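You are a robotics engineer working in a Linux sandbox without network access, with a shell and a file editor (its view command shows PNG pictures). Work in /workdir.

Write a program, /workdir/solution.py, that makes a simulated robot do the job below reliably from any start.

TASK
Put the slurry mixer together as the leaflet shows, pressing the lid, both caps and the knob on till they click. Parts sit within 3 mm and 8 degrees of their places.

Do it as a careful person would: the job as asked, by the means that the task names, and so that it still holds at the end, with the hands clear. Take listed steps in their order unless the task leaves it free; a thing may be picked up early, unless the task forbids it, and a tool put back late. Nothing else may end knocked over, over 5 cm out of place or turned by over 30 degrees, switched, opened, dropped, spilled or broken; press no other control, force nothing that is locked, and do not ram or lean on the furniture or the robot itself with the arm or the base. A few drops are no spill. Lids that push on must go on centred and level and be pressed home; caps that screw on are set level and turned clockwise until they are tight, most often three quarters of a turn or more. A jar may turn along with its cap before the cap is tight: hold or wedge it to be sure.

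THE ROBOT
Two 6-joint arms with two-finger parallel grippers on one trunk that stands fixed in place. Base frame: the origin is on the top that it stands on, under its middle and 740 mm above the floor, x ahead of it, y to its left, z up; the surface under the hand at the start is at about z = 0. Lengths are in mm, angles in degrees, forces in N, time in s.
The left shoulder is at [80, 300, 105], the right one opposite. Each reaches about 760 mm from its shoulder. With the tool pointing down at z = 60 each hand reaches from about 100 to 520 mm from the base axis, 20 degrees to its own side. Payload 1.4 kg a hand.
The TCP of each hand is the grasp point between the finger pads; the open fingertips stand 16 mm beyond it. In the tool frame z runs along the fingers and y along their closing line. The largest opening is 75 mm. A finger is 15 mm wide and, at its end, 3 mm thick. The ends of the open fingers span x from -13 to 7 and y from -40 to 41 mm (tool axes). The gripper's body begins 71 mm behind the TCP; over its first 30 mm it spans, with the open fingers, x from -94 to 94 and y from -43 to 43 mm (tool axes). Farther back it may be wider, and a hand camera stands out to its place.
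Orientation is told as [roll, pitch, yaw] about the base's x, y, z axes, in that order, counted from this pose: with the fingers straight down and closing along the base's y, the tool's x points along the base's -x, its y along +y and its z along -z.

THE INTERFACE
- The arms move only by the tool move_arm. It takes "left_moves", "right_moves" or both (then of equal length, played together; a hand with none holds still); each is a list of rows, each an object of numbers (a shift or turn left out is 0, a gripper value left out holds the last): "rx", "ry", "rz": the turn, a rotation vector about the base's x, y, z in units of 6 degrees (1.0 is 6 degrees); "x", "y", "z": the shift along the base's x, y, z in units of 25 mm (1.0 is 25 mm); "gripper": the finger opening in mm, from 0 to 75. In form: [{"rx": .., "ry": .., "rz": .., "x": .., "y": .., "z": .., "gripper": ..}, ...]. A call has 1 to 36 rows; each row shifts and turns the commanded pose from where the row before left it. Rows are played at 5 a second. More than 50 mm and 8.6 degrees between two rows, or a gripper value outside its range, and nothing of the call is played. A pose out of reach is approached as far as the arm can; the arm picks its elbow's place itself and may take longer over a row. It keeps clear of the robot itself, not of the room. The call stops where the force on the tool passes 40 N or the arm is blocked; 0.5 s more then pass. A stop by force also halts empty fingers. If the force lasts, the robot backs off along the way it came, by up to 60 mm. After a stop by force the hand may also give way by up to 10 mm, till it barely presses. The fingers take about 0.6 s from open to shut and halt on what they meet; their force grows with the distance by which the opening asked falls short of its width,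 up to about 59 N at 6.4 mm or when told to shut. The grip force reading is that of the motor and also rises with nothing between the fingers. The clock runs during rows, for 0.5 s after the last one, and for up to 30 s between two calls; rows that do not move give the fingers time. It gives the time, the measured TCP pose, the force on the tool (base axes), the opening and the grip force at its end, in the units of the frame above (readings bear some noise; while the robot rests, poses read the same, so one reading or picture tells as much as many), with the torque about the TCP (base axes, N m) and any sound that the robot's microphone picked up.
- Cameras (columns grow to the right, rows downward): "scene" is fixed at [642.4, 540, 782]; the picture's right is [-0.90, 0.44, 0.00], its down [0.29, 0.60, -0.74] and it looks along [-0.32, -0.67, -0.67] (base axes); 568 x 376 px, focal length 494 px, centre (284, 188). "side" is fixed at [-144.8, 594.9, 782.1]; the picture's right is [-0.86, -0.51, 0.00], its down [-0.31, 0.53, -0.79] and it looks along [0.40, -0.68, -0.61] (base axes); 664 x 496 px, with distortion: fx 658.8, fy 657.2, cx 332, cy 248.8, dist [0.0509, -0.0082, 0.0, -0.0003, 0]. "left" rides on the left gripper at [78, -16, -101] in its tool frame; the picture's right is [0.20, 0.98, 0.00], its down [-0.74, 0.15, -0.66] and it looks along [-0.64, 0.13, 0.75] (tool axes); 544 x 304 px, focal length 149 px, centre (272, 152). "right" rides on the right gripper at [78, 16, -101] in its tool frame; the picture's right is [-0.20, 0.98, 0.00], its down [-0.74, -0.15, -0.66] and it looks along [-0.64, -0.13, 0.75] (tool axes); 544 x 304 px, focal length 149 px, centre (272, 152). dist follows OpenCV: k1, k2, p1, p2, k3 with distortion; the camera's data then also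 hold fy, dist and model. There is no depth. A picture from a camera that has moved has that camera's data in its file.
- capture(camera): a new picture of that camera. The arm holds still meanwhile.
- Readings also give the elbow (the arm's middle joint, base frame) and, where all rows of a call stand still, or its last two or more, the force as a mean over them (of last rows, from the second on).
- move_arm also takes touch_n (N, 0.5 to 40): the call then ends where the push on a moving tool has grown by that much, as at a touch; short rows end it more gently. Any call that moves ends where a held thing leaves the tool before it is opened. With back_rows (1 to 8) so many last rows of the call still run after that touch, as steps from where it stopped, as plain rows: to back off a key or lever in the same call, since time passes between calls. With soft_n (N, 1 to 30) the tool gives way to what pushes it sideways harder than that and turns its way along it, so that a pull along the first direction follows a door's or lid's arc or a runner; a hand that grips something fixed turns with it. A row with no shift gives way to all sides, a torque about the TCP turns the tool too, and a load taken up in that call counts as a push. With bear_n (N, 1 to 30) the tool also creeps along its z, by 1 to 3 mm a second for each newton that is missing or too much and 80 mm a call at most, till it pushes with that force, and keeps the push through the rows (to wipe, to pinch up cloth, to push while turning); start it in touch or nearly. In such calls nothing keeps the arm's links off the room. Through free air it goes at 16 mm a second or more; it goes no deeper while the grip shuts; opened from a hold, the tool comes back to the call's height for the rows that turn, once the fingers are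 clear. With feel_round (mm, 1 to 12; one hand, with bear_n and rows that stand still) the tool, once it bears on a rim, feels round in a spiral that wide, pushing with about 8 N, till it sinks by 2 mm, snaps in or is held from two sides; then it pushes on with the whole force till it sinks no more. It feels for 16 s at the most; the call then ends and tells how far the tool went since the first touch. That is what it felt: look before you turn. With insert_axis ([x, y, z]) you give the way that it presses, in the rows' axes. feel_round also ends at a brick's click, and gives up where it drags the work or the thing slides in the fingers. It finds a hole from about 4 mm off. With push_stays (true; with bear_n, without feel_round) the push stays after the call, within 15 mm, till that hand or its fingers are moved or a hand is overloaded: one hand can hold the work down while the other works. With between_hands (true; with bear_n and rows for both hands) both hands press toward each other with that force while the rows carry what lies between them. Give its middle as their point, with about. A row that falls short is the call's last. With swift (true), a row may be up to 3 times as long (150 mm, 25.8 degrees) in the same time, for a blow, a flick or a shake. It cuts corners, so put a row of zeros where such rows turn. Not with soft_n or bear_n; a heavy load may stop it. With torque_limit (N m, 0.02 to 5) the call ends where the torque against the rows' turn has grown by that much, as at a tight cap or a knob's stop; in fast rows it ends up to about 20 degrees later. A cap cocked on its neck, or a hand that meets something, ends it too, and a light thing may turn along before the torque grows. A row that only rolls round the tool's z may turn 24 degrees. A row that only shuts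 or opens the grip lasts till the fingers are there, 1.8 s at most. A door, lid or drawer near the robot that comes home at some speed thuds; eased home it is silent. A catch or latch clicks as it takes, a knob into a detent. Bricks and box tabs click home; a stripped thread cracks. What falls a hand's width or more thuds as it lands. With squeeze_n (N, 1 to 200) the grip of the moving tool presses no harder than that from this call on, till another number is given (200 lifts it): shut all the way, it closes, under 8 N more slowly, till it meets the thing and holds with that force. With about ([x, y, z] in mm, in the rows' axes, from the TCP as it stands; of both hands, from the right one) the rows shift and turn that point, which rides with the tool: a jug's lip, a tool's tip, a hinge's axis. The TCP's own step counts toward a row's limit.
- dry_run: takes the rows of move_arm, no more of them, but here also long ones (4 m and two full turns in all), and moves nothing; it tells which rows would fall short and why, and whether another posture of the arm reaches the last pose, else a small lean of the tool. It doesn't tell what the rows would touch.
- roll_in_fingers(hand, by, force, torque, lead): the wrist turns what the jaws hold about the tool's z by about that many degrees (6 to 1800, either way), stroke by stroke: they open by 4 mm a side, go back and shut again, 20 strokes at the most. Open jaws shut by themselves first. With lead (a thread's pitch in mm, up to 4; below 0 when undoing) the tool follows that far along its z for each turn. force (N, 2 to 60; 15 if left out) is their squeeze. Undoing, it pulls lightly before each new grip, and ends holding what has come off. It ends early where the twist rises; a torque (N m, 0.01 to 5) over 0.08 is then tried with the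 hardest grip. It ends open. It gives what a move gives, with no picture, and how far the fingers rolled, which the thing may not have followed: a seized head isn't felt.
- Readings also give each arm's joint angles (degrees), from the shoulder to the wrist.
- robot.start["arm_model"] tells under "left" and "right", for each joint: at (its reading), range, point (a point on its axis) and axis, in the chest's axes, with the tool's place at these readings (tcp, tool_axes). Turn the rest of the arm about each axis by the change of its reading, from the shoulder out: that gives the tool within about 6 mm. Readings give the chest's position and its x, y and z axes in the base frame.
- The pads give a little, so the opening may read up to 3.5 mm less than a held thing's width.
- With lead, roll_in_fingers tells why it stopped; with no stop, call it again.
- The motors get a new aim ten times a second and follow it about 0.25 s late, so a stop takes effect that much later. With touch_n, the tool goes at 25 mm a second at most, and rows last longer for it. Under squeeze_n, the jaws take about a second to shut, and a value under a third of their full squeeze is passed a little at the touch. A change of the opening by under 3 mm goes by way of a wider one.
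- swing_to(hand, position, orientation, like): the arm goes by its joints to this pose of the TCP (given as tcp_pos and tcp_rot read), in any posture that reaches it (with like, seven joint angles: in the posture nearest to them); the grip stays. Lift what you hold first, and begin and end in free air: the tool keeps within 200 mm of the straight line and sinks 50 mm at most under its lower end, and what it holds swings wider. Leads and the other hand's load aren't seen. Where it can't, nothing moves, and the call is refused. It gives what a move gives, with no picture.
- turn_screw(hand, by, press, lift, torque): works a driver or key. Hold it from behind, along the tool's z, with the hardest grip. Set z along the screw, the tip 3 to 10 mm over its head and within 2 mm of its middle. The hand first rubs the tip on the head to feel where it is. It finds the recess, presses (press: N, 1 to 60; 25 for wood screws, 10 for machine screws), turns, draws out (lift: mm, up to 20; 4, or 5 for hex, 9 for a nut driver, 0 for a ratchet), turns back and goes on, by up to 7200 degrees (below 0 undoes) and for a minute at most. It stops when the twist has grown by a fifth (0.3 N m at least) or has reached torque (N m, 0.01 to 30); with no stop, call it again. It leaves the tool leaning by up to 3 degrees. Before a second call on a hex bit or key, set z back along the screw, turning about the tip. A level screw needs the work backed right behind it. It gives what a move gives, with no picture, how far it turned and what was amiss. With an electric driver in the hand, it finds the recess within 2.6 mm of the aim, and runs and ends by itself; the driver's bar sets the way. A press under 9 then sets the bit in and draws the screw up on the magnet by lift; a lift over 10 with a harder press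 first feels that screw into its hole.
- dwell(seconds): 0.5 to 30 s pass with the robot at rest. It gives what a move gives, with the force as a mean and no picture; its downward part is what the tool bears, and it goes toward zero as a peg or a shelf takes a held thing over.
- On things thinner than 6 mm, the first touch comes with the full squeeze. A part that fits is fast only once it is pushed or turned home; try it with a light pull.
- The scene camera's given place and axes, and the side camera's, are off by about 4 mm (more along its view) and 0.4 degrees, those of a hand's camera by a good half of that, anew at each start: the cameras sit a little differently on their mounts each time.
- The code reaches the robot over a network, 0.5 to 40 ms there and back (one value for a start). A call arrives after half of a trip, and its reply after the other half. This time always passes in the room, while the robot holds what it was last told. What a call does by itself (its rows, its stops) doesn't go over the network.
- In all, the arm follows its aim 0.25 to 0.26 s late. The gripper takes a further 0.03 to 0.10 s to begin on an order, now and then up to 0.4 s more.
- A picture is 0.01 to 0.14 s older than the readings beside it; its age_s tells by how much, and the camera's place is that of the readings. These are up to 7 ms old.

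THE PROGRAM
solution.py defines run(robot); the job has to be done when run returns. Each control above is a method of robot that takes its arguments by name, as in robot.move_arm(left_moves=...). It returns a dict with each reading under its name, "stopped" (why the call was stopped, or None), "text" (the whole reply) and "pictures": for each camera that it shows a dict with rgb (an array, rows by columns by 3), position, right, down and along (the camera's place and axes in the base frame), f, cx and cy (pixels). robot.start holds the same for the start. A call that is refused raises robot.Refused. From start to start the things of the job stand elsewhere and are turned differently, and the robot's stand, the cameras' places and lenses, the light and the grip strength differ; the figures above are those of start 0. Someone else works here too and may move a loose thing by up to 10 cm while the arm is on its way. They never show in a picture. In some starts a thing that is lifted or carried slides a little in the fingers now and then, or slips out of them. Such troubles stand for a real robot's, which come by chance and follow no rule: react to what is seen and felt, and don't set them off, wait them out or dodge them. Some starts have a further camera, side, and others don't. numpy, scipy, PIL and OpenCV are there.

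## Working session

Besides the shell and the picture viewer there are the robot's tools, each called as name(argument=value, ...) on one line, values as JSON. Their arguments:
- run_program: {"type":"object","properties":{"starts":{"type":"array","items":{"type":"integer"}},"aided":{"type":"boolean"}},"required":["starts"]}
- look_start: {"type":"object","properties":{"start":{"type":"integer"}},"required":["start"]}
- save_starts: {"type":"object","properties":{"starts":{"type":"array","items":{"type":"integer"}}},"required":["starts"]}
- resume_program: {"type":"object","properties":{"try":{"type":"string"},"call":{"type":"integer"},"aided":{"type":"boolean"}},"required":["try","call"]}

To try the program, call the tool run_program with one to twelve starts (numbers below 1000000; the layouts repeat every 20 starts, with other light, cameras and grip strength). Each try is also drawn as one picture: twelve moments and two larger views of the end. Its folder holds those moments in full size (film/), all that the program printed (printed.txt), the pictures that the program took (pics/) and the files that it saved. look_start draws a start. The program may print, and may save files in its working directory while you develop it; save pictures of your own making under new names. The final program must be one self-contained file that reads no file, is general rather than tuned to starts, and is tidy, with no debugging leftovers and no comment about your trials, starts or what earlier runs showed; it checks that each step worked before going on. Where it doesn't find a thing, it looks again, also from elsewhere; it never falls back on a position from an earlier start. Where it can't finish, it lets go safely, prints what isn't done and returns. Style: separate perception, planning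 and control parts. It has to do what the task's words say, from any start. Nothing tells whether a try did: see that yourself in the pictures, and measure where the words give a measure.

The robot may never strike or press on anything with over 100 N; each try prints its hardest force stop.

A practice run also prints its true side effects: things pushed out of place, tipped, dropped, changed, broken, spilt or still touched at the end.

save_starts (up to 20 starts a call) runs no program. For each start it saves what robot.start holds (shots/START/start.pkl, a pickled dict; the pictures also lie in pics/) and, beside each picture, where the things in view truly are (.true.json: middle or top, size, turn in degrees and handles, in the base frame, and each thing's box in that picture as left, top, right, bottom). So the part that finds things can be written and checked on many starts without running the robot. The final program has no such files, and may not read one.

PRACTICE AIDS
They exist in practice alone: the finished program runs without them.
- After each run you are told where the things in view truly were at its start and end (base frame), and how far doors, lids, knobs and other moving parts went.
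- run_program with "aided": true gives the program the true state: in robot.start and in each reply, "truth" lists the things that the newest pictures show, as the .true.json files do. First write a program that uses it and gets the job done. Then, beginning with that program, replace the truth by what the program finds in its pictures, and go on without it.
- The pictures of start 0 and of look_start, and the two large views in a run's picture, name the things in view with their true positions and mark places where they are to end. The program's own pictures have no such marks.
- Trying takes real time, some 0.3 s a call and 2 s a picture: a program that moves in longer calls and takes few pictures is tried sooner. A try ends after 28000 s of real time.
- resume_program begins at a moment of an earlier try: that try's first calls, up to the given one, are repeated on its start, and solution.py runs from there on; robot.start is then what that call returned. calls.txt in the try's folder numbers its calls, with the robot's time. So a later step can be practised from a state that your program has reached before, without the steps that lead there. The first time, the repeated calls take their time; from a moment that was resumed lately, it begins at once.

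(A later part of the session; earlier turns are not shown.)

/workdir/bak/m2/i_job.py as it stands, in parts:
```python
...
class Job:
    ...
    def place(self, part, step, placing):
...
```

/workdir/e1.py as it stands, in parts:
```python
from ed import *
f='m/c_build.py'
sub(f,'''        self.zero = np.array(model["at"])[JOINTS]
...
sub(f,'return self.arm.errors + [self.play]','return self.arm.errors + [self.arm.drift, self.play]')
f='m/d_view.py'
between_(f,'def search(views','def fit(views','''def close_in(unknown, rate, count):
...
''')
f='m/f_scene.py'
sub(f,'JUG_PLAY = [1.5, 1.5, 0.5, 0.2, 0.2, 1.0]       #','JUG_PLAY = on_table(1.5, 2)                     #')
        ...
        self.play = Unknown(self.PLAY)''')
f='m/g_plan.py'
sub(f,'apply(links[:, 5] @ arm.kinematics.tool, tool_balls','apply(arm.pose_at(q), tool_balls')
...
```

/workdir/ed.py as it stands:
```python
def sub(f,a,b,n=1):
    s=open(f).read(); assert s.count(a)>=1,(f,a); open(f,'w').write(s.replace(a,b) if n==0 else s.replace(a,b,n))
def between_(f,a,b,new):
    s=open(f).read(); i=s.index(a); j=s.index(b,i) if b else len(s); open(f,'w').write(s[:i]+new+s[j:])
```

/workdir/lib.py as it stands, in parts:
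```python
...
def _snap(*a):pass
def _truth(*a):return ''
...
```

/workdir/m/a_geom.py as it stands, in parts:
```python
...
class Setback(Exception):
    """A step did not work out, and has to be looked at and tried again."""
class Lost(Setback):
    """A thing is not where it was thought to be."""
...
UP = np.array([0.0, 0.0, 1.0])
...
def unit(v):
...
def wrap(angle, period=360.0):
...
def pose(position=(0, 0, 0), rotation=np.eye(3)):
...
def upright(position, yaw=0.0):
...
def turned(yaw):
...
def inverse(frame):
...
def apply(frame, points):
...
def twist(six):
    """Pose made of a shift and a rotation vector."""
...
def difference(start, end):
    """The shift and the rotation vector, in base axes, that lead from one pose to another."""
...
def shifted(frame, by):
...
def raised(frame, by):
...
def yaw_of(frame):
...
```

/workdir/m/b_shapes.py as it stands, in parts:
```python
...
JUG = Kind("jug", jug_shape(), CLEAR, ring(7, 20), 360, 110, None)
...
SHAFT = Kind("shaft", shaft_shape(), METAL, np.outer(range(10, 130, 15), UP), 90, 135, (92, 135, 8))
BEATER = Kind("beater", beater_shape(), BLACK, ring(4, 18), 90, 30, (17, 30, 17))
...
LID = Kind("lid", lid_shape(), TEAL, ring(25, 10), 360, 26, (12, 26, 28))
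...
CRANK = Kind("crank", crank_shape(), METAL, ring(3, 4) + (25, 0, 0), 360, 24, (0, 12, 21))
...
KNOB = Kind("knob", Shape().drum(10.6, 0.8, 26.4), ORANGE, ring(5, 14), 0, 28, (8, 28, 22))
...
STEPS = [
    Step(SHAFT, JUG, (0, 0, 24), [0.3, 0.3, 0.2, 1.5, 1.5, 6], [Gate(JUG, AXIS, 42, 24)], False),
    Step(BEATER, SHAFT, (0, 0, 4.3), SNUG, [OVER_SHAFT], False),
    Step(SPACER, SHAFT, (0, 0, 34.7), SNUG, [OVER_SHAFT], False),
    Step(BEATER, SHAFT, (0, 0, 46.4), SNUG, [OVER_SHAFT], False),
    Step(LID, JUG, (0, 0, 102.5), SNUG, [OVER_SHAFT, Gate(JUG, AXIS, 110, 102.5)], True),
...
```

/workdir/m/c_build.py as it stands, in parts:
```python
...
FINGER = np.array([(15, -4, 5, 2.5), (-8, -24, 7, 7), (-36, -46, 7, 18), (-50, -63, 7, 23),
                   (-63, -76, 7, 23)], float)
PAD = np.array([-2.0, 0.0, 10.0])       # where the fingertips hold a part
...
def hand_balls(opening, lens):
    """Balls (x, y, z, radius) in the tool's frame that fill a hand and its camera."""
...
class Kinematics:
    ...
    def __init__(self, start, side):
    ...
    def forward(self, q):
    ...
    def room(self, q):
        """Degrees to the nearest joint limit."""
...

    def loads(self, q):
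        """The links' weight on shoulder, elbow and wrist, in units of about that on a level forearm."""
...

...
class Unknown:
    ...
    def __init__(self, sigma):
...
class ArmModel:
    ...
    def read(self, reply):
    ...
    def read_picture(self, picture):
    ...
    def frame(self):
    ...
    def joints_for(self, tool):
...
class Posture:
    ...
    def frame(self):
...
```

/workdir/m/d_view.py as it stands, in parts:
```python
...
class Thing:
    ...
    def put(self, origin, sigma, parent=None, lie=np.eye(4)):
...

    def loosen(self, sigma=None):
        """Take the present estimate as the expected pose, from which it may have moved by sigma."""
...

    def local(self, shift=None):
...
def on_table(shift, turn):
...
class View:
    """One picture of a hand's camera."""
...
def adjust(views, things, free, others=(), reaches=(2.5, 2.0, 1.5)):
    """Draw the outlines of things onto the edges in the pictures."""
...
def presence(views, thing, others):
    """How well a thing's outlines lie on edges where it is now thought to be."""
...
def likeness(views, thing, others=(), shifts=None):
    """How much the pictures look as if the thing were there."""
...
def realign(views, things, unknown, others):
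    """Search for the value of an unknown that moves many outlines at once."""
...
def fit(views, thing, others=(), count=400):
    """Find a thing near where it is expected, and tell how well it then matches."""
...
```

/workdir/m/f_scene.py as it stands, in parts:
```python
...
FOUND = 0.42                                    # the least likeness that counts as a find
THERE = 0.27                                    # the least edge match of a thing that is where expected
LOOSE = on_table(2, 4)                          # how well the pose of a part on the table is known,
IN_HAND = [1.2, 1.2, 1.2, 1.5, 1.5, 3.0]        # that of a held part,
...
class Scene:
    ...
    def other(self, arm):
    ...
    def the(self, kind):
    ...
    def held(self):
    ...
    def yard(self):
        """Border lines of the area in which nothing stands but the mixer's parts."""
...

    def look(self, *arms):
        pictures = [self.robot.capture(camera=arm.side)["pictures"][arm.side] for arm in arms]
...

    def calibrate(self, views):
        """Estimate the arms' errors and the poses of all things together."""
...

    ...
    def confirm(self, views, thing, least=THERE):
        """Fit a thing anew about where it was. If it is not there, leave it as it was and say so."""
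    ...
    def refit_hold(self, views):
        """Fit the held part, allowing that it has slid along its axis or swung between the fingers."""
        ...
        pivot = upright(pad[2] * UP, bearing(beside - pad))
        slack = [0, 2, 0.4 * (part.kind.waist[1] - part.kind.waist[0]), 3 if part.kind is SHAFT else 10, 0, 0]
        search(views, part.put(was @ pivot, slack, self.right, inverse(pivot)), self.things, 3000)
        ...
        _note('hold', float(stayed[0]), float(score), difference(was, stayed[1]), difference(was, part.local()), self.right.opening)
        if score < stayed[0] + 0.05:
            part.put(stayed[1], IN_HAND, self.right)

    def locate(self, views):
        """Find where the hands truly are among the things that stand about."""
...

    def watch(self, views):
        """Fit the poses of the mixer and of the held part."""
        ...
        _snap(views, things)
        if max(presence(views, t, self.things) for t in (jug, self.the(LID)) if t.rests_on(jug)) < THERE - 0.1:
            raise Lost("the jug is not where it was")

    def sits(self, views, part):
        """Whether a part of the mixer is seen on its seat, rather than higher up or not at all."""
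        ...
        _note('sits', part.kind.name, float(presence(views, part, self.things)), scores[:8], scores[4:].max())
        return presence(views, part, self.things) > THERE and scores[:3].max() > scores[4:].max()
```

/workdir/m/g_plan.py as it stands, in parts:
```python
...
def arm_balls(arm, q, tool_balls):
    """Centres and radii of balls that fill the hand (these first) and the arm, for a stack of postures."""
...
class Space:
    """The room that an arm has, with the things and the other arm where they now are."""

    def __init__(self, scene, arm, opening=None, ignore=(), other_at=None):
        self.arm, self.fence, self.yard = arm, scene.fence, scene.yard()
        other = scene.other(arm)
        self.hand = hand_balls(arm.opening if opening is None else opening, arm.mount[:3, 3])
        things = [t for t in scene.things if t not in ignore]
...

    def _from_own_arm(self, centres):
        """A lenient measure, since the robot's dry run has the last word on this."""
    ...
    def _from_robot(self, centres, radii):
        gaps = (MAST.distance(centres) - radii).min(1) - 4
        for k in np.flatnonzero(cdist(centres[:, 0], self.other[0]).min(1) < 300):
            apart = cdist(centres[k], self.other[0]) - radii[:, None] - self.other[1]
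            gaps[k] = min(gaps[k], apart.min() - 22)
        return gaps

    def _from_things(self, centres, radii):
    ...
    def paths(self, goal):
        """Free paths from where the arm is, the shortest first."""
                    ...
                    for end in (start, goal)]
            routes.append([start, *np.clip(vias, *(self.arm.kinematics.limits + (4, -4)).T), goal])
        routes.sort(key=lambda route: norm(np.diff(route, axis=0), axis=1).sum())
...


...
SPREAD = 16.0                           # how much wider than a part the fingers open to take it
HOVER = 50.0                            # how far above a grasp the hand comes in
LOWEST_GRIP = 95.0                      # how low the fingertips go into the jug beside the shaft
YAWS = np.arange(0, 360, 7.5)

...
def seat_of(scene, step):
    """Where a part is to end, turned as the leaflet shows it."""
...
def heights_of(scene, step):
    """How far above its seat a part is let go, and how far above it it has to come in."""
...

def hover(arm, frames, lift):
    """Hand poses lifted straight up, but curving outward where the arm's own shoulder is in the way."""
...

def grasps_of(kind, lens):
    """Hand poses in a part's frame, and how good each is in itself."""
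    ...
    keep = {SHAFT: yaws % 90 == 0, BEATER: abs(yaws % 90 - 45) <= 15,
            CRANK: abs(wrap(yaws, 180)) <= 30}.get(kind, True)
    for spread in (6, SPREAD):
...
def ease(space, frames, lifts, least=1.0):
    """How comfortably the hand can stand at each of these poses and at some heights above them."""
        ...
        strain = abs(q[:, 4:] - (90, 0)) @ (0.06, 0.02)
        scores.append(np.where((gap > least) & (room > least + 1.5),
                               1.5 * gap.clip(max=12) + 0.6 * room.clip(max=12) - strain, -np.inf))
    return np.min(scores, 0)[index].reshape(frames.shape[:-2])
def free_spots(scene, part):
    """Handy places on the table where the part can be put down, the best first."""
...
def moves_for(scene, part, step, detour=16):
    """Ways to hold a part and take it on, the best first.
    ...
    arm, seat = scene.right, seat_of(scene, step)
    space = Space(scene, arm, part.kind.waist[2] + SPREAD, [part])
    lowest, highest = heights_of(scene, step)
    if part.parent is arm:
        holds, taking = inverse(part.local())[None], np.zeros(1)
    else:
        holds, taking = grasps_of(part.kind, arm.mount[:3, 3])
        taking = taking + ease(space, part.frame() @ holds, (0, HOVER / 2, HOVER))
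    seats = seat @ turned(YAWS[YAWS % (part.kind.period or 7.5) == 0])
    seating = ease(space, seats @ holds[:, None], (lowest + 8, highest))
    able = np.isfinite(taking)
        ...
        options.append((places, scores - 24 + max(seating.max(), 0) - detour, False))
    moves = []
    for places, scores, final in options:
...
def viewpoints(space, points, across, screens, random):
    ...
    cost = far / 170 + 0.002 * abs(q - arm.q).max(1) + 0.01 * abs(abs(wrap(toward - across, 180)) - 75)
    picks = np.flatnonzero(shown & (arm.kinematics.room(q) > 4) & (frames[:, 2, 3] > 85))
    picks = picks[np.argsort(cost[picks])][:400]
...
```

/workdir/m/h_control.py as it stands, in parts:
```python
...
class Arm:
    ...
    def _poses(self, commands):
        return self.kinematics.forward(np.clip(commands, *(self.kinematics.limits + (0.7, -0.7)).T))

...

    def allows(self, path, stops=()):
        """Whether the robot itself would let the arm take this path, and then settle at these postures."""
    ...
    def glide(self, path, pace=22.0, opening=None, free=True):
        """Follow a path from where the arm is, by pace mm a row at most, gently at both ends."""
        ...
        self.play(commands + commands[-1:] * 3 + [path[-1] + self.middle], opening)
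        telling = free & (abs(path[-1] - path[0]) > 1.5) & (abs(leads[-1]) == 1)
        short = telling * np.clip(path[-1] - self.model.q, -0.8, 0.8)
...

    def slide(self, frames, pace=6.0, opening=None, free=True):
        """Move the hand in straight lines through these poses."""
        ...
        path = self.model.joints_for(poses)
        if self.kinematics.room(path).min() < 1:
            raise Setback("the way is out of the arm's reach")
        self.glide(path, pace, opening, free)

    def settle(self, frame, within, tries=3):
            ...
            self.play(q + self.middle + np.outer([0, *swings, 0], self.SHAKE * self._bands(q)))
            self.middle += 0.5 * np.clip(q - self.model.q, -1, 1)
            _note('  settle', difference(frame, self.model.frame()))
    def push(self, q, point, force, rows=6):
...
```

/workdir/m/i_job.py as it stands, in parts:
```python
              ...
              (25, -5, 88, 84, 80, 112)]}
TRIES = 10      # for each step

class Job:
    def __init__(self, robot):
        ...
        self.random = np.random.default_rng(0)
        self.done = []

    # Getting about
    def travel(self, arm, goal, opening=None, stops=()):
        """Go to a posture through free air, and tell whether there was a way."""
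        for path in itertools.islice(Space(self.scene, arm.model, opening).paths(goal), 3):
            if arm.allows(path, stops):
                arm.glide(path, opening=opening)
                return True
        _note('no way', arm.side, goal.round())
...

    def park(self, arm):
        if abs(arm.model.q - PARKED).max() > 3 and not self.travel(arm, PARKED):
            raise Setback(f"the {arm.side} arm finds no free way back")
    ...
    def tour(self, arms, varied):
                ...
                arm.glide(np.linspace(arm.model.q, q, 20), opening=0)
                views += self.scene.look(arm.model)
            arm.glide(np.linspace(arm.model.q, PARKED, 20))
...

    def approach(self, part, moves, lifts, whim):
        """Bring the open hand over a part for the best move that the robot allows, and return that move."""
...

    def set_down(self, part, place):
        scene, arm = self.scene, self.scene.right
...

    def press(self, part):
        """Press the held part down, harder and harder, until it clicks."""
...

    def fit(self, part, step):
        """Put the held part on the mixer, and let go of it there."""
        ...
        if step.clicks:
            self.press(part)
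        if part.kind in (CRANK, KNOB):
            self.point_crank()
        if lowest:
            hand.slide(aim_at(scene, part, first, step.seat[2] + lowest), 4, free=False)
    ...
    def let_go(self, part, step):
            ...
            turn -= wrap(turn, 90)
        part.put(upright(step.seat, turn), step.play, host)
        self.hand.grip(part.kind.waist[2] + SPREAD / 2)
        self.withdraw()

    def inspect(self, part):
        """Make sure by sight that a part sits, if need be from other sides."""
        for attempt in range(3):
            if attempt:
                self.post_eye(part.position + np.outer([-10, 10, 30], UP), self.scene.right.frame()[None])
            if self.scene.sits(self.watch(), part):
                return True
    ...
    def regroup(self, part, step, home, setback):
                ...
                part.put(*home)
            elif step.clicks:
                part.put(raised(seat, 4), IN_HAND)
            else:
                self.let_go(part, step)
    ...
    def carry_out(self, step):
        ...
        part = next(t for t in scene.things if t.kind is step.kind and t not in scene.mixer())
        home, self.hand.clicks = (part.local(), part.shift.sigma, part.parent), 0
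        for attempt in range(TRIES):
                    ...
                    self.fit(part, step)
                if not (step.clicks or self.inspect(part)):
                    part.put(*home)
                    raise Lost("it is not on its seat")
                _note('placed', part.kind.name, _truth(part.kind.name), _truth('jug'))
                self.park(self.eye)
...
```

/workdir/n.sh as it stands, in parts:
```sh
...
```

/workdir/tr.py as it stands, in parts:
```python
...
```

View /workdir/v/a.png

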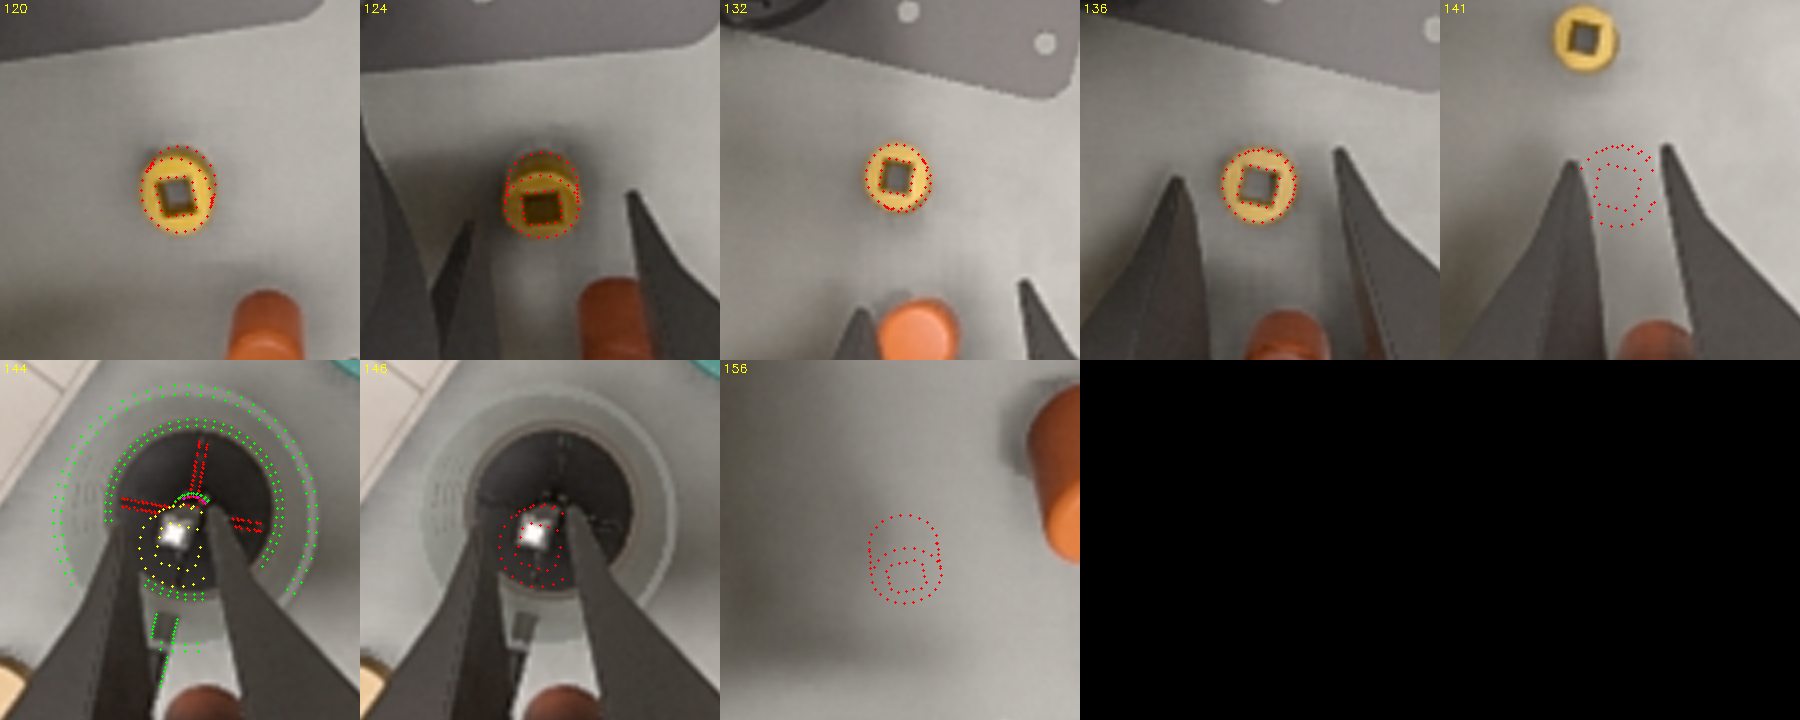

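```bash
cd /workdir && sh n.sh 018_start2 448 570 "settle\|confirm\|down" 170; python3 tr.py runs/018_start2 crank 460,570 | grep "'s'" | cut -c1-150
```

```text
448 SAVE 7 cpu 101
448 grasp crank 24.94 False tilt 20 [2. 7. 121. 61. 71. -104.] [61. 2. 126. 51. 110. 75.]
458 grip 20.80
460 hold 0.61 0.63 [-0.78 0.51 0.55 -1.24 -0.2 -0.24] [-1.8 0.26 1.84 -1.07 -1.36 0.13] 20.80
463 hold 0.52 0.52 [0.66 -0.18 -0.93 1.12 0.8 -0.12] [1.12 0.01 -1.57 0.52 1.01 -0.14] 20.80
467 grasp crank 20.77 True tilt 50 [35. 4. 133. 43. 41. -83.] [4. 23. 77. 70. 42. -70.]
479 grip 20.20
481 hold 0.65 0.63 [-0.2 0.33 -0.48 1.45 2.28 1.44] [1.16 0.43 -2.37 2.35 2.64 2.63] 20.20
484 hold 0.47 0.46 [0.46 0.53 0.39 -1.52 -1.91 -0.7] [0.22 0.46 0.6 -1.17 -2.13 -1.05] 20.20
484 watch lid 0.69 [-0.01 0.01 0.15 -0.03 0.04 -0.43] jug 0.55 [-0.49 0.83 0.8 -0.04 -0.01 -0.25] shaft 0.56 [-0. 0.01 0.06 0.17 0.12 -2.03] crank 0.47 [0.23 -0.21 -0.01 
488 hold 0.52 0.52 [-2.15 1.51 1.93 3.15 0.43 -0.39] [-2.25 1.66 2.01 2.67 0.65 -0.36] 20.20
488 watch lid 0.68 [0.05 -0.05 -0.08 -0.18 -0.09 -0.05] jug 0.74 [-0.14 -0.02 0.29 0.1 0.1 -0.01] shaft 0.31 [0.05 0.08 0.06 0.65 -0.42 -0.06] crank 0.51 [-1.48 0.65 0.17
488 SETBACK the way is out of the arm's reach
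492 hold 0.47 0.45 [0.73 -1.26 -0.34 -1.5 -0.11 0.49] [-0.32 -0.8 2.29 -1.26 -1.84 0.28] 20.20
495 hold 0.62 0.62 [0.09 -0.36 -0.59 1.02 1.62 1.57] [0.69 -0.42 -1.44 2.02 2.48 3.05] 20.20
499 grasp crank 2.49 False tilt 20 [53. 1. 128. 46. 73. -61.] [53. 2. 127. 49. 71. -70.]
506 grip 20.20
508 hold 0.66 0.67 [-0.65 0.5 -0.6 0.57 0.2 1.67] [-1.69 0.28 0.8 0.56 -1.18 0.75] 20.20
511 hold 0.66 0.67 [-0.1 0.08 0.19 -0.21 -0.64 -0.08] [-0.67 -0.08 0.93 -0.13 -2. -0.92] 20.20
515 grasp crank 37.86 True tilt 35 [20. -5. 137. 38. 123. 64.] [26. 22. 73. 71. 121. 57.]
528 grip 20.50
530 hold 0.49 0.50 [0.36 -0.21 -0.25 -1.86 -1.78 -2.53] [-0.53 -0.49 0.97 -2.01 -2.91 -1.45] 20.50
533 hold 0.45 0.46 [0.04 0.03 -0.05 -0.39 -0.18 0.38] [-0.4 -0.06 0.56 -0.48 -0.69 0.75] 20.50
537 grasp crank 39.79 True tilt 40 [23. -6. 139. 35. 128. 65.] [28. 20. 78. 66. 126. 57.]
544 grip 20.50
546 hold 0.52 0.52 [-0.05 -0.14 -0.26 -3.22 -1.45 -4.76] [0.14 -0.07 -0.61 -3.45 -1.56 -4.61] 20.50
549 hold 0.44 0.44 [0.08 0.05 -0.15 -0.23 -0.16 0.19] [-0.15 -0.03 0.16 -0.3 -0.46 0.49] 20.50
553 grasp crank 39.78 True tilt 40 [23. -6. 139. 35. 128. 65.] [28. 20. 78. 66. 126. 57.]
560 grip 20.50
562 hold 0.47 0.48 [-0.17 -0.09 -0.27 -2.06 -1.38 -2.97] [-0.44 -0.22 0.12 -2.3 -1.96 -2.23] 20.50
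565 hold 0.50 0.51 [0.92 0.33 -0.95 -0.07 1.58 -0.98] [1.13 0.38 -1.12 0. 1.93 -1.23] 20.50
565 watch lid 0.65 [0.01 -0. -0.26 0.11 -0.31 -0.06] jug 0.46 [-0.32 -0.13 -0.41 0.04 -0.12 -0.04] shaft 0.42 [-0. -0.02 0.05 -0.22 0.09 -0.36] crank 0.51 [0.43 0.09 0. 0
569 hold 0.55 0.55 [0.29 0.14 -0.55 0.28 0.17 -0.48] [0.36 0.16 -0.65 0.2 0.15 -0.44] 20.50
569 watch lid 0.64 [0.01 -0.02 -0.28 -0.01 -0.02 -0.18] jug 0.62 [-0.25 0.01 -0.09 -0.01 -0.04 0.26] shaft 0.54 [0.07 0.08 0.1 -0.26 0.04 -1.46] crank 0.55 [-0.45 -0.08 -
466 move ['r', 's'] 1251.0 [199.9, -80.7, 17.1] 36.8 0.0 ([177.0, -56.0, 12.0], 151.0, 0, [0.0, 24.0], [-23.0, 25.0, -5.0])
479 move ['r', 's'] 1301.8 [204.6, -84.3, 13.3] 20.2 36.3 ([177.0, -56.0, 12.0], 151.0, 0, [0.0, 24.0], [-28.0, 28.0, -1.0])
489 move ['r', 's'] 1319.5 [447.0, -176.6, 201.8] 20.2 36.9 ([438.0, -148.0, 203.0], 114.0, 2, [190.0, 216.0], [-9.0, 29.0, 1.0])
498 move ['r', 's'] 1339.5 [200.3, -87.6, 13.8] 37.2 0.0 ([172.0, -59.0, 12.0], 150.0, 0, [0.0, 24.0], [-28.0, 29.0, -2.0])
506 move ['r', 's'] 1356.2 [202.1, -87.3, 18.1] 20.2 40.0 ([174.0, -58.0, 13.0], 150.0, 2, [0.0, 25.0], [-28.0, 29.0, -5.0])
514 move ['r', 's'] 1374.1 [309.0, -275.6, 17.4] 37.2 0.1 ([307.0, -250.0, 12.0], 103.0, 0, [0.0, 24.0], [-2.0, 26.0, -5.0])
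528 move ['r', 's'] 1437.9 [309.6, -269.9, 13.7] 20.5 39.6 ([305.0, -249.0, 12.0], 108.0, 0, [0.0, 24.0], [-5.0, 21.0, -2.0])
536 move ['r', 's'] 1452.9 [309.7, -271.9, 14.9] 37.5 0.0 ([306.0, -251.0, 12.0], 104.0, 0, [0.0, 24.0], [-4.0, 21.0, -3.0])
544 move ['r', 's'] 1468.4 [309.0, -270.8, 12.0] 20.5 40.2 ([304.0, -250.0, 12.0], 111.0, 0, [0.0, 24.0], [-5.0, 21.0, 0.0])
552 move ['r', 's'] 1483.6 [309.4, -272.5, 13.9] 36.5 0.1 ([306.0, -252.0, 12.0], 103.0, 0, [0.0, 24.0], [-3.0, 20.0, -2.0])
560 move ['r', 's'] 1499.1 [309.1, -271.9, 13.4] 20.5 35.8 ([304.0, -251.0, 12.0], 108.0, 0, [0.0, 24.0], [-5.0, 21.0, -1.0])
```

```bash
cd /workdir && cat > rs.py <<'EOF'
from lib import *
exec(open('m/z_dev.py').read().split("_KINDS =")[1].split("_run = run")[0].join(["_KINDS =",""]))
class R:pass
def load(run_,k):
    global _RESUME
    L=pickle.load(open(run_+'/log.pkl','rb'));_,ST,S=pickle.load(open(run_+'/snaps.pkl','rb'))
    _RESUME=(ST[k],S);return _restore(R()),L
def upto(job,L,i):
    s=job.scene
    for arm in (s.left,s.right):
        arm.read([o for n,kw,o in L[:i+1] if arm.side+'_tcp_pos' in o][-1])
    if L[i][0]=='capture':
        arm=getattr(s,L[i][1]['camera']);p=L[i][2]['pictures'][arm.side];arm.read_picture(p);return View(arm,p,s.other(arm))
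EOF
cat > t.py <<'EOF'
from rs import *
job,L=load('runs/018_start2',448);s=job.scene;arm=s.right
v=upto(job,L,546);c=s.the(CRANK)
v0=upto(job,L,542) if L[542][0]=='capture' else None
print([ (i,L[i][0]) for i in range(537,547)])
upto(job,L,544)
c.put(upright(apply(arm.frame(),PAD)*(1,1,0),107),on_table(3,5));print(fit([v0],c,s.things))
c.put(inverse(arm.frame())@c.frame(),IN_HAND,arm)
for k in range(2):
    v=upto(job,L,546)
    if k: s.refit_hold([v])
    sp=Space(s,arm,37,[c]);lo,hi=heights_of(s,STEPS[7])
    q=arm.joints_for(hover(arm,seat_of(s,STEPS[7])@inverse(c.local()),[lo+8,hi]));ce,ra=arm_balls(arm,q,sp.balls)
    print(q,arm.kinematics.room(q),sp._from_own_arm(ce),sp._from_robot(ce,ra),sp._from_things(ce[:,:-6],ra[:-6]))
print(arm.kinematics.limits.T)
EOF
python3 t.py
```

```text
[(537, 'move_arm'), (538, 'dry_run'), (539, 'move_arm'), (540, 'capture'), (541, 'move_arm'), (542, 'capture'), (543, 'move_arm'), (544, 'move_arm'), (545, 'move_arm'), (546, 'capture')]
0.49726588907075825
[[ 28.32  22.21  72.82  71.39 126.67  61.57]
 [ 28.31  24.98  59.31  82.11 126.67  61.55]] [16.61  5.89] [98.51 92.58] [206.13 206.13] [12.55 33.18]
hold 0.5158811680880294 0.5130356592455226 [-0.12 -0.15 -0.19 -3.16 -1.51 -4.72] [ 0.35  0.04 -0.89 -3.58 -1.43 -4.68] 20.5
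[[ 28.02  25.61  67.15  77.78 126.59  68.47]
 [ 28.    29.22  52.05  89.24 126.59  68.44]] [10.22 -1.24] [95.03 88.49] [206.23 206.24] [12.48 32.78]
[[-148.  -88.   24.  -88.    2. -118.]
 [ 173.  118.  175.   88.  178.  118.]]
```

```bash
cd /workdir && cat > t.py <<'EOF'
import pickle,glob,re,collections
C=collections.Counter()
for r in sorted(glob.glob('runs/01[4-8]_*')):
    try: L=pickle.load(open(r+'/log.pkl','rb'))
    except Exception as e: continue
    for i,(n,kw,o) in enumerate(L):
        for l in o.get('text','').split('\n'):
            if 'heard' in l: C[n,tuple(kw)[:1],re.sub(r'[\d.]+','#',l)[:100]]+=1
print(*C.items(),sep='\n')
print([o['text'] for n,kw,o in L if n=='capture'][0]);print([o['text'] for n,kw,o in L if n=='dry_run'][0]); print([list(o) for n,kw,o in L if n=='move_arm' and 'heard' in o['text']][0])
EOF
python3 t.py; du -sh runs; df -h /workdir | tail -1
```

```text
(('move_arm', ('right_moves',), 'heard: snap'), 22)
taken
every row is in reach
['stopped', 'text', 'time', 'left_tcp_pos', 'left_tcp_rot', 'left_ft_force', 'left_mean force', 'left_wrist_torque', 'left_gripper_width', 'left_finger_force', 'left_joint angles', 'left_elbow', 'right_tcp_pos', 'right_tcp_rot', 'right_ft_force', 'right_mean force', 'right_wrist_torque', 'right_gripper_width', 'right_finger_force', 'right_joint angles', 'right_elbow', "right joints allow a turn about the tool's z of", 'chest position', 'chest axes', 'heard', 'truth', 'pictures']
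2.2G	runs
/dev/vda        252G  3.7G   78G   5% /
```

```bash
cd /workdir && cat > e2.py <<'EOF'
from ed import *
f='m/f_scene.py'
between_(f,'    def look(self','    def calibrate(self','''    def picture(self, arm):
        picture = self.robot.capture(camera=arm.side)["pictures"][arm.side]
        arm.read_picture(picture)
        return View(arm, picture, self.other(arm))

    def look(self, *arms):
        """Take pictures, and find from them where the hands truly are among the things that stand about."""
        views = [self.picture(arm) for arm in arms]
        standing = [thing for thing in self.things if thing is not self.held()]
        for view in views:
            realign([view], standing, view.arm.drift, self.things)
            adjust([view], standing, [view.arm.drift], self.things, (2, 1.5))
        _note('drift', *[view.arm.drift.value.round(1) for view in views])
        return views

''')
between_(f,'    def locate(self','    def watch(self','')
sub(f,'''3 if part.kind is SHAFT else 10, 0, 0]''','''3 if part.kind is SHAFT else 8, 0, 0]''')
sub(f,'''        if score < stayed[0] + 0.05:
            part.put(stayed[1], IN_HAND, self.right)
''','''        if score < stayed[0] + (0.05 if len(views) > 1 or part.kind is SHAFT else 0.2):
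            part.put(stayed[1] if len(views) > 1 or part.kind.period else was, IN_HAND, self.right)
        return max(score, stayed[0])
''')
sub(f,'''        return presence(views, part, self.things) > THERE and''','''        return presence(views, part, self.things) > FAINT and''')
sub(f,'< THERE - 0.1:','< FAINT:')
sub(f,'''that is where expected
''','''that is where expected,
FAINT = 0.18                                    # and of one that is clear or seen through the jug
''')
f='m/g_plan.py'
sub(f,'''    def __init__(self, scene, arm, opening=None, ignore=(), other_at=None):
        self.arm, self.fence, self.yard = arm, scene.fence, scene.yard()
        other = scene.other(arm)
        self.hand = hand_balls(arm.opening if opening is None else opening, arm.mount[:3, 3])''','''    def __init__(self, scene, arm, openings=(), ignore=(), other_at=None):
        self.arm, self.fence, self.yard = arm, scene.fence, scene.yard()
        other = scene.other(arm)
        self.hand = np.unique(np.concatenate([hand_balls(opening, arm.mount[:3, 3])
                                              for opening in openings or [arm.opening]]), axis=0)
        self.berth = 20.0 if other_at is None else 40.0''')
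sub(f,'apart.min() - 22)','apart.min() - self.berth)')
sub(f,'cdist(centres[:, 0], self.other[0]).min(1) < 300','cdist(centres[:, 0], self.other[0]).min(1) < 330')
sub(f,'CRANK: abs(wrap(yaws, 180)) <= 30}','CRANK: abs(wrap(yaws, 180)) < 25}')
sub(f,'Space(scene, arm, part.kind.waist[2] + SPREAD, [part])','Space(scene, arm, [part.kind.waist[2] + spread for spread in (-2, SPREAD)], [part])')
sub(f,'''        holds, taking = inverse(part.local())[None], np.zeros(1)
    else:
''','''        holds, taking, highest, least = inverse(part.local())[None], np.zeros(1), highest - 20, -1.0
    else:
''')
sub(f,'''    lowest, highest = heights_of(scene, step)
    if part.parent''','''    (lowest, highest), least = heights_of(scene, step), 1.0
    if part.parent''')
sub(f,'(lowest + 8, highest))','(lowest + 8, highest), least)')
sub(f,'0.6 * room.clip(max=12) - strain','4 * np.sqrt(room.clip(0, 14)) - 8 - strain')
sub(f,'(arm.kinematics.room(q) > 4) &','(arm.kinematics.room(q) > 6) &')
f='m/h_control.py'
sub(f,'''    def allows(self''','''    def _learn(self, short):
        """Allow for a lasting miss. Beyond a small bias of the joints, it shows that the aim has slipped."""
        wanted = self.middle + short
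        self.middle = wanted.clip(-0.5, 0.5)
        self.aim = self.kinematics.forward(self.command - wanted + self.middle)

    def allows(self''')
between_(f,'''        telling = free''','''    def slide''','''        short = free * (path[-1] - self.model.q)
        if np.any(abs(short) > 0.5 + self.band):
            _note('RESYNC', short)
            self.aim = self.kinematics.forward(self.command - short)
            self.glide(path[-1:], 4, free=False)
        else:
            short = short.clip(-0.8, 0.8) * (abs(path[-1] - path[0]) > 1.5) * (abs(leads[-1]) == 1)
            self._learn(0.2 * short)
            self.band += 0.12 * short * leads[-1]

''')
sub(f,'''        if self.kinematics.room(path).min() < 1:
            raise Setback("the way is out of the arm's reach")
        self.glide(path, pace''','''        if self.kinematics.room(path).min() < -3 or self.kinematics.room(path[-1]) < 0:
            raise Setback("the way is out of the arm's reach")
        self.glide(self.kinematics.within(path, 0.7), pace''')
sub(f,'self.middle += 0.5 * np.clip(q - self.model.q, -1, 1)','self._learn(0.5 * np.clip(q - self.model.q, -1, 1))')
sub(f,'self.kinematics.forward(np.clip(commands, *(self.kinematics.limits + (0.7, -0.7)).T))','self.kinematics.forward(self.kinematics.within(commands, 0.7))')
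f='m/c_build.py'
sub(f,'''    def loads(self''','''    def within(self, q, room):
        """The nearest posture that leaves this room to all joint limits."""
        return np.clip(q, self.limits[:, 0] + room, self.limits[:, 1] - room)

    def loads(self''')
sub('m/g_plan.py','*np.clip(vias, *(self.arm.kinematics.limits + (4, -4)).T), goal','*self.arm.kinematics.within(vias, 4), goal')
f='m/i_job.py'
sub(f,'TRIES = 10 ','TRIES = 14 ')
sub(f,'''        self.done = []
''','''        self.last_hold = None       # the hand's pose in the frame of the part that it last let go of
        self.done = []
''')
sub(f,'''Space(self.scene, arm.model, opening).paths(goal), 3):
            if arm.allows(path, stops):
                arm.glide(path, opening=opening)
''','''Space(self.scene, arm.model, opening and [opening]).paths(goal), 3):
            if arm.allows(path, stops):
                arm.glide(path, opening=opening)
                arm.model.drift.value = np.zeros(6)
''')
sub(f,'views += self.scene.look(arm.model)','views.append(self.scene.picture(arm.model))')
between_(f,'    def approach(self','    def set_down','''    def approach(self, part, moves, lifts, attempt):
        """Bring the open hand over a part for the best move that the robot allows, and return that move."""
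        arm, barred = self.scene.right, []
        inward = max(6 - 2 * attempt, 0) * unit(arm.kinematics.foot - part.position)
        for move in sorted(moves, key=lambda move: attempt / 2 * self.random.normal() - move.score):
            frames = hover(arm, part.frame() @ move.hold, lifts)
            way = arm.joints_for(np.r_[frames, shifted(frames[-1:], inward)])
            if len(barred) < 25 and all(abs(way[-1] - q).max() > 5 for q in barred):
                _note('grasp', part.kind.name, float(move.score), move.final, 'tilt', round(-np.degrees(np.arcsin(move.hold[2, 0]))), way[-1].round(), arm.joints_for(move.place @ move.hold).round())
                if self.travel(self.hand, way[0], part.kind.waist[2] + SPREAD, way):
                    return move
                barred.append(way[-1])
        raise (Lost if attempt % 3 == 2 else Setback)("there is no way to grasp it")

    def fetch(self, part, step, attempt):
        """Pick a part up, and tell whether it can go to its seat in this hold."""
        scene, hand, arm = self.scene, self.hand, self.scene.right
        width, lifts = part.kind.waist[2], np.array([HOVER, 30, 15, 0])
        move = self.approach(part, moves_for(scene, part, step, 16 + 8 * attempt), lifts, attempt)
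        for stage in (lifts[1:3], lifts[3:]):
            views = scene.look(arm)
            there = scene.confirm(views, part)
            _snap(views, [part])
            if not there:
                raise Lost("it is not where it was")
            if ease(Space(scene, arm, ignore=[part]), part.frame() @ move.hold, lifts, -3) < -99:
                raise Setback("it has to be grasped another way")
            frames = hover(arm, part.frame() @ move.hold, stage)
            hand.slide(frames, 3 * len(stage))
            _note('down', difference(frames[-1], arm.frame()))
            hand.settle(frames[-1], 1.5 * len(stage))
        if not width - 5 < hand.grip(0) < width + 2:
            raise Lost("the fingers did not close on it")
        _note('grip', float(arm.opening))
        home, local = part.place(), inverse(arm.frame()) @ part.frame()
        middle = apply(local, (part.kind.waist[0] + 6) * UP)
        part.put(shifted(local, (0, -middle[1], 0)), IN_HAND, arm)
        self.withdraw()
        views = scene.look(arm)
        if scene.refit_hold(views) < 0.08:
            hand.slide(hover(arm, frames[-1], lifts[1:]), 4, free=False)
            part.put(*home)
            raise Lost("it is not in the fingers")
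        _snap(views, [part])
        return move.final

    def carry(self, part, step, final):
        """Take the held part to above its seat or, failing that, to above a free spot."""
        scene, arm = self.scene, self.scene.right
        for move in sorted(moves_for(scene, part, step), key=lambda move: move.final != final):
            frame = hover(arm, move.place @ move.hold, heights_of(scene, step)[1] if move.final else HOVER)
            if self.travel(self.hand, arm.kinematics.within(arm.joints_for(frame), 3)):
                return move
        raise Setback("there is no way to carry it")

''')
between_(f,'    def press(self','    def fit(self','''    def press(self, point, hardest):
        """Press down on a point, harder and harder, until there is a click."""
        hand, q = self.hand, self.scene.right.q
        for force in range(8, hardest + 1, 6):
            if not hand.clicks:
                hand.push(q, point, -force * UP)
                _note('press', force, hand.reply['right_ft_force'], hand.clicks)
        hand.push(hand.model.q, point, 0 * UP)

    def return_to(self, part):
        """Get ready to touch a part of the mixer again, and return the pose in which it was held."""
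        frame = part.frame() @ self.last_hold
        if abs(self.scene.left.q - PARKED).max() < 3:
            if not self.travel(self.hand, self.scene.right.joints_for(raised(frame, 35))):
                raise Setback("there is no way back to it")
            self.post_eye(part.position + np.outer([-10, 10, 30], UP), frame[None])
        self.watch()
        return part.frame() @ self.last_hold

    def press_from_above(self, part):
        """Press a part home that has been let go, with the fingertips on its top."""
        hand, frame = self.hand, self.return_to(part)
        top = apply(part.frame(), part.kind.height * UP)
        tip = min(apply(frame, [(x, 0, FINGER[0, 0]) for x in FINGER[0, 1:3]]), key=lambda point: point[2])
        frame = shifted(frame, top - tip)
        hand.slide(raised(frame, 20))
        hand.grip(20 if part.kind is LID else 2)
        hand.slide(raised(frame, 10), 4)
        hand.settle(raised(frame, 10), 1.0)
        hand.slide(raised(frame, -3), 1.5, free=False)
        self.press(top, 32)
        self.withdraw()
        if not hand.clicks:
            part.put(raised(part.frame(), 2), IN_HAND)
            raise Lost("it did not click")

    def point_crank(self, part, within):
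        """Turn the shaft by its crank or by the knob, until the crank stays over the jug's handle."""
        scene, hand, shaft = self.scene, self.hand, self.scene.the(SHAFT)
        for _ in range(4):
            frame = self.return_to(part)
            _note('amiss', float(crank_amiss(scene)), _truth('mixer crank'), _truth('jug'))
            if abs(crank_amiss(scene)) < within:
                return
            hand.slide(raised(frame, [25, 0]), 3, part.kind.waist[2] + SPREAD)
            hand.settle(frame, 1.0)
            hand.grip(0)
            for _ in range(3):
                self.watch()
                amiss, axis = crank_amiss(scene), pose(scene.the(CRANK).position)
                _note(' held amiss', float(amiss), _truth('mixer crank'))
                if abs(amiss) < within / 2:
                    break
                turns = axis @ turned(np.linspace(0, amiss, 5)[1:]) @ inverse(axis)
                hand.slide(turns @ scene.right.frame(), 1.5, free=False)
                shaft.origin = shaft.origin @ turned(amiss)
            hand.grip(part.kind.waist[2] + SPREAD)
            self.withdraw()
            within += 0.4
        raise Setback("the crank does not stay over the handle")

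''')
sub(f,'''            self.press(part)
        if part.kind in (CRANK, KNOB):
            self.point_crank()
''','''            self.press(part.position, 14 if part.kind is KNOB else 26)
''')
sub(f,'''        part.put(upright(step.seat, turn), step.play, host)
        self.hand.grip(part.kind.waist[2] + SPREAD / 2)''','''        self.last_hold = inverse(upright(part.position, yaw_of(part.frame()))) @ self.scene.right.frame()
        part.put(upright(step.seat, turn), step.play, host)
        self.hand.grip(part.kind.waist[2] + 0.7 * SPREAD)''')
sub(f,'(part.local(), part.shift.sigma, part.parent), 0','part.place(), 0')
sub(f,'''                if not (step.clicks or self.inspect(part)):
                    part.put(*home)
                    raise Lost("it is not on its seat")
''','''                if step.clicks and not self.hand.clicks:
                    self.press_from_above(part)
                if not (step.clicks or self.inspect(part)):
                    part.put(*home)
                    raise Lost("it is not on its seat")
                if part.kind in (CRANK, KNOB):
                    self.point_crank(part, 1.5 if part.kind is KNOB else 8)
''')
sub(f,'''            elif step.clicks:
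                part.put(raised(seat, 4), IN_HAND)
''','')
sub('m/d_view.py','''    def loosen(self''','''    def place(self):
        """What it takes to put the thing back where it now is."""
        return self.origin @ twist(self.shift.value), self.shift.sigma, self.parent, self.lie

    def loosen(self''')
sub('m/g_plan.py','''def hover(arm''','''def crank_amiss(scene):
    """The turn that brings the crank over the jug's handle."""
    return wrap(yaw_of(scene.the(JUG).frame()) - yaw_of(scene.the(CRANK).frame()))


def hover(arm''')
EOF
python3 e2.py; cat t20.py; python3 b.py
```

```text
from lib import *
for n in eval(sys.argv[1]):
    job=true_job(n);s=job.scene;out=[];t0=time.time()
    for step in STEPS:
        part=next(t for t in s.things if t.kind is step.kind and t not in s.mixer())
        for k in range(4):
            M=moves_for(s,part,step,16+8*k);r=norm(part.position[:2]-(60,-300))
            if not M: out.append(f'{step.kind.name} r{r:.0f} NONE');break
            m=M[0];sp=Space(s,s.right,part.kind.waist[2]+16,[part]);e=ease(sp,part.frame()@m.hold,(0,25,50))
            tilt=-np.degrees(np.arcsin(m.hold[2,0]))
            if k or not m.final or m.score<38: out.append(f'{step.kind.name} r{r:.0f} {e:.0f} {m.score:.0f} t{tilt:.0f}'+('' if m.final else f' ASIDE {wrap(yaw_of(m.place)-yaw_of(s.the(JUG).frame())):.0f}'))
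            if m.final: break
            part.put(m.place,LOOSE)
        host=s.the(step.host);part.put(inverse(host.frame())@seat_of(s,step),step.play,host)
    print(n,'%.0fs'%(time.time()-t0),' | '.join(out),flush=True)
```

```bash
cd /workdir && cat > e3.py <<'EOF'
from ed import *
f='m/f_scene.py'
between_(f,'    def sits(self',None,'''    def sits(self, views, part, slack):
        """Whether a part of the mixer is seen on its seat or at most slack above it."""
        scores = likeness(views, part, self.things, part.shift.value + np.outer(range(60), np.eye(6)[2]))
        _note('sits', part.kind.name, float(presence(views, part, self.things)), scores[:8], scores[4:].max())
        return scores.argmax() <= slack and scores.max() > (0.75 if part.kind is BEATER else 1.2) * FAINT


''')
f='m/i_job.py'
sub(f,'def inspect(self, part):','def inspect(self, part, slack):')
sub(f,'self.scene.sits(self.watch(), part)','self.scene.sits(self.watch(), part, slack)')
between_(f,'''                if step.clicks and not self.hand.clicks:
                    self.press_from''','''                if part.kind in (CRANK''','''                if not (self.hand.clicks or self.inspect(part, 10 if step.clicks else 3)):
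                    part.put(*home)
                    raise Lost("it is not on its seat")
                if step.clicks and not self.hand.clicks:
                    self.press_from_above(part)
''')
sub(f,'''            if attempt:
                self.post_eye(part''','''            if attempt or self.parked(self.eye):
                self.post_eye(part''')
sub(f,'''    def park(self, arm):
        if abs(arm.model.q - PARKED).max() > 3 and not self.travel(arm, PARKED):''','''    @staticmethod
    def parked(arm):
        return abs(arm.model.q - PARKED).max() < 3

    def park(self, arm):
        if not (self.parked(arm) or self.travel(arm, PARKED)):''')
sub(f,'if abs(self.scene.left.q - PARKED).max() < 3:','if self.parked(self.eye):')
sub('t20.py','part.kind.waist[2]+16,[part])','[part.kind.waist[2]+16],[part])')
EOF
python3 e3.py; python3 b.py; (python3 t20.py "range(10)" > o1.txt & python3 t20.py "range(10,20)" > o2.txt; wait; cat o1.txt o2.txt)
```

```text
0 13s shaft r516 23 36 t50 | beater r285 25 34 t25 | spacer r582 24 30 t35 | beater r448 23 33 t25 | crank r359 23 15 t5 ASIDE 41 | crank r285 24 36 t25
1 13s beater r246 23 32 t25 | spacer r251 25 34 t25 | beater r387 24 33 t25 | spout cap r429 17 24 t-5 | crank r367 25 36 t25 | knob r426 21 38 t40
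2 15s beater r262 25 33 t25 | spacer r87 13 3 t-5 ASIDE 29 | spacer r282 25 34 t25 | beater r436 24 32 t25 | crank r252 23 12 t15 ASIDE 41 | crank r262 22 5 t25 ASIDE 41 | crank r262 22 -3 t25 ASIDE 41 | crank r262 22 -11 t25 ASIDE 41
3 11s beater r329 25 34 t25 | spacer r212 24 33 t25 | beater r460 25 34 t25 | bush r125 16 29 t25 | crank r287 23 30 t40
4 9s beater r169 23 32 t25 | spacer r250 25 34 t25 | beater r431 24 33 t25 | crank r181 21 32 t25 | shaft cap r96 23 24 t-30
5 11s beater r195 23 32 t25 | spacer r446 22 32 t25 | beater r320 23 32 t25 | bush r160 23 38 t25 | crank r135 22 24 t-25 | knob r376 19 37 t15
6 11s beater r321 23 33 t25 | spacer r454 17 21 t40 | beater r448 25 34 t25 | crank r113 16 16 t-35
7 11s beater r353 24 32 t25 | spacer r145 22 31 t25 | beater r414 24 32 t25 | spout cap r121 21 33 t10 | bush r96 16 17 t-35 | crank r227 24 12 t5 ASIDE -65 | crank r266 23 36 t25
8 10s beater r309 24 33 t25 | spacer r474 25 34 t25 | beater r206 23 32 t25 | bush r266 22 36 t30 | crank r104 24 15 t-10 ASIDE 48 | crank r257 24 35 t25
9 12s beater r387 23 33 t25 | spacer r241 25 33 t30 | beater r452 22 31 t25 | lid r327 22 21 t20 ASIDE -36 | lid r327 25 43 t25 | spout cap r109 24 32 t-10 | bush r134 22 36 t20 | crank r392 21 11 t10 ASIDE -21 | crank r327 23 34 t25
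10 14s beater r205 23 33 t25 | spacer r351 24 34 t25 | beater r384 25 34 t25 | spout cap r289 22 36 t45 | crank r233 22 33 t25
11 13s beater r373 23 33 t25 | spacer r398 25 34 t25 | beater r464 24 33 t25 | spout cap r121 21 32 t10 | bush r146 23 37 t25 | crank r173 22 34 t25 | shaft cap r116 14 28 t15
12 13s beater r362 24 33 t25 | spacer r104 22 21 t-20 | beater r440 24 33 t25 | bush r416 22 37 t25 | crank r121 24 14 t-0 ASIDE 44 | crank r241 23 33 t25
13 12s beater r371 24 33 t25 | spacer r192 24 33 t25 | beater r438 25 34 t25 | bush r364 23 38 t25 | crank r252 22 30 t30 | shaft cap r412 17 29 t45
14 9s beater r363 23 33 t25 | spacer r420 8 13 t45 | beater r454 22 31 t25 | lid r375 17 23 t-25 | crank r295 24 31 t45
15 11s beater r253 24 33 t25 | spacer r173 24 32 t25 | beater r398 23 33 t25 | lid r346 22 38 t25 | bush r175 24 38 t25 | crank r262 22 22 t-20 | shaft cap r458 7 20 t40
16 12s beater r336 25 34 t25 | spacer r321 25 32 t30 | beater r411 23 32 t25 | bush r143 22 36 t25 | crank r211 21 33 t25
17 11s beater r285 25 34 t25 | spacer r462 22 32 t25 | beater r410 24 33 t25 | bush r456 24 37 t20 | crank r172 24 25 t-20
18 9s beater r328 23 32 t25 | spacer r432 23 32 t25 | beater r384 25 34 t25 | crank r266 21 31 t25
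19 12s beater r287 23 33 t25 | spacer r212 24 32 t25 | beater r434 25 33 t20 | lid r257 23 22 t20 ASIDE -28 | lid r257 25 43 t25 | bush r439 23 38 t25 | crank r272 23 16 t25 ASIDE 20 | crank r287 23 34 t25
```

```bash
cd /workdir && cat > e4.py <<'EOF'
from ed import *
f='m/g_plan.py'
between_(f,'''    (lowest, highest), least =''','''    moves = []''','''    lowest, highest = heights_of(scene, step)
    seats = seat @ turned(YAWS[YAWS % (part.kind.period or 7.5) == 0])
    grasps, merit = grasps_of(part.kind, arm.mount[:3, 3])
    seating = ease(space, seats @ grasps[:, None], (lowest + 8, highest))
    onward = merit + seating.max(1)
    if part.parent is arm:
        holds, taking = inverse(part.local())[None], np.zeros(1)
        seating = ease(space, seats @ holds[:, None], (lowest + 8, highest - 20), -1)
    else:
        holds, taking = grasps, merit + ease(space, part.frame() @ grasps, (0, HOVER / 2, HOVER))
    options = [(seats, seating, True)]
    for spot in free_spots(scene, part)[:2] if part.kind is not SHAFT else ():
        places = upright(spot, YAWS)
        taking_again = ease(space, places @ grasps[:, None], (0, HOVER))
        putting = taking_again if holds is grasps else ease(space, places @ holds[:, None], (0, HOVER))
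        options.append((places, putting + (taking_again + onward[:, None]).max(0) - 2 * AT_EASE - detour, False))
''')
sub(f,'''YAWS = np''','''AT_EASE = 25.0                          # the rating of a hand pose with room all round
YAWS = np''')
sub(f,'''        scores.append(np.where((gap > least) & (room > least + 1.5),
                               1.5 * gap.clip(max=12) + 4 * np.sqrt(room.clip(0, 14)) - 8 - strain, -np.inf))''','''        strain += 1.5 * (12 - gap).clip(0) + 15 * (1 - np.sqrt(room.clip(0, 14) / 14))
        scores.append(np.where((gap > least) & (room > least + 1.5), AT_EASE - strain, -np.inf))''')
sub('t20.py','m.score<38','m.score<25')
EOF
python3 e4.py; python3 b.py; (python3 t20.py "[0,2,7,8]" > o1.txt & python3 t20.py "[9,12,14,19]" > o2.txt; wait; cat o1.txt o2.txt)
```

```text
0 13s crank r359 23 14 t5 ASIDE 17 | crank r285 25 36 t25
2 13s spacer r87 7 3 t-30 | crank r252 22 11 t25 ASIDE 104 | crank r262 25 32 t40
7 14s bush r96 16 17 t-35 | crank r227 25 15 t25 ASIDE 138 | crank r353 21 34 t25
8 13s crank r104 24 14 t-10 ASIDE 22 | crank r257 25 36 t25
9 16s lid r327 21 20 t25 ASIDE 40 | lid r327 22 40 t25 | crank r392 21 10 t15 ASIDE -6 | crank r327 22 34 t25
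12 14s spacer r104 22 21 t-20 | crank r121 24 11 t5 ASIDE 54 | crank r241 22 33 t25
14 12s spacer r420 8 13 t45 | lid r375 17 23 t-25
19 15s lid r257 23 21 t20 ASIDE -26 | lid r257 25 43 t25 | crank r272 23 16 t25 ASIDE -34 | crank r287 25 35 t25
```

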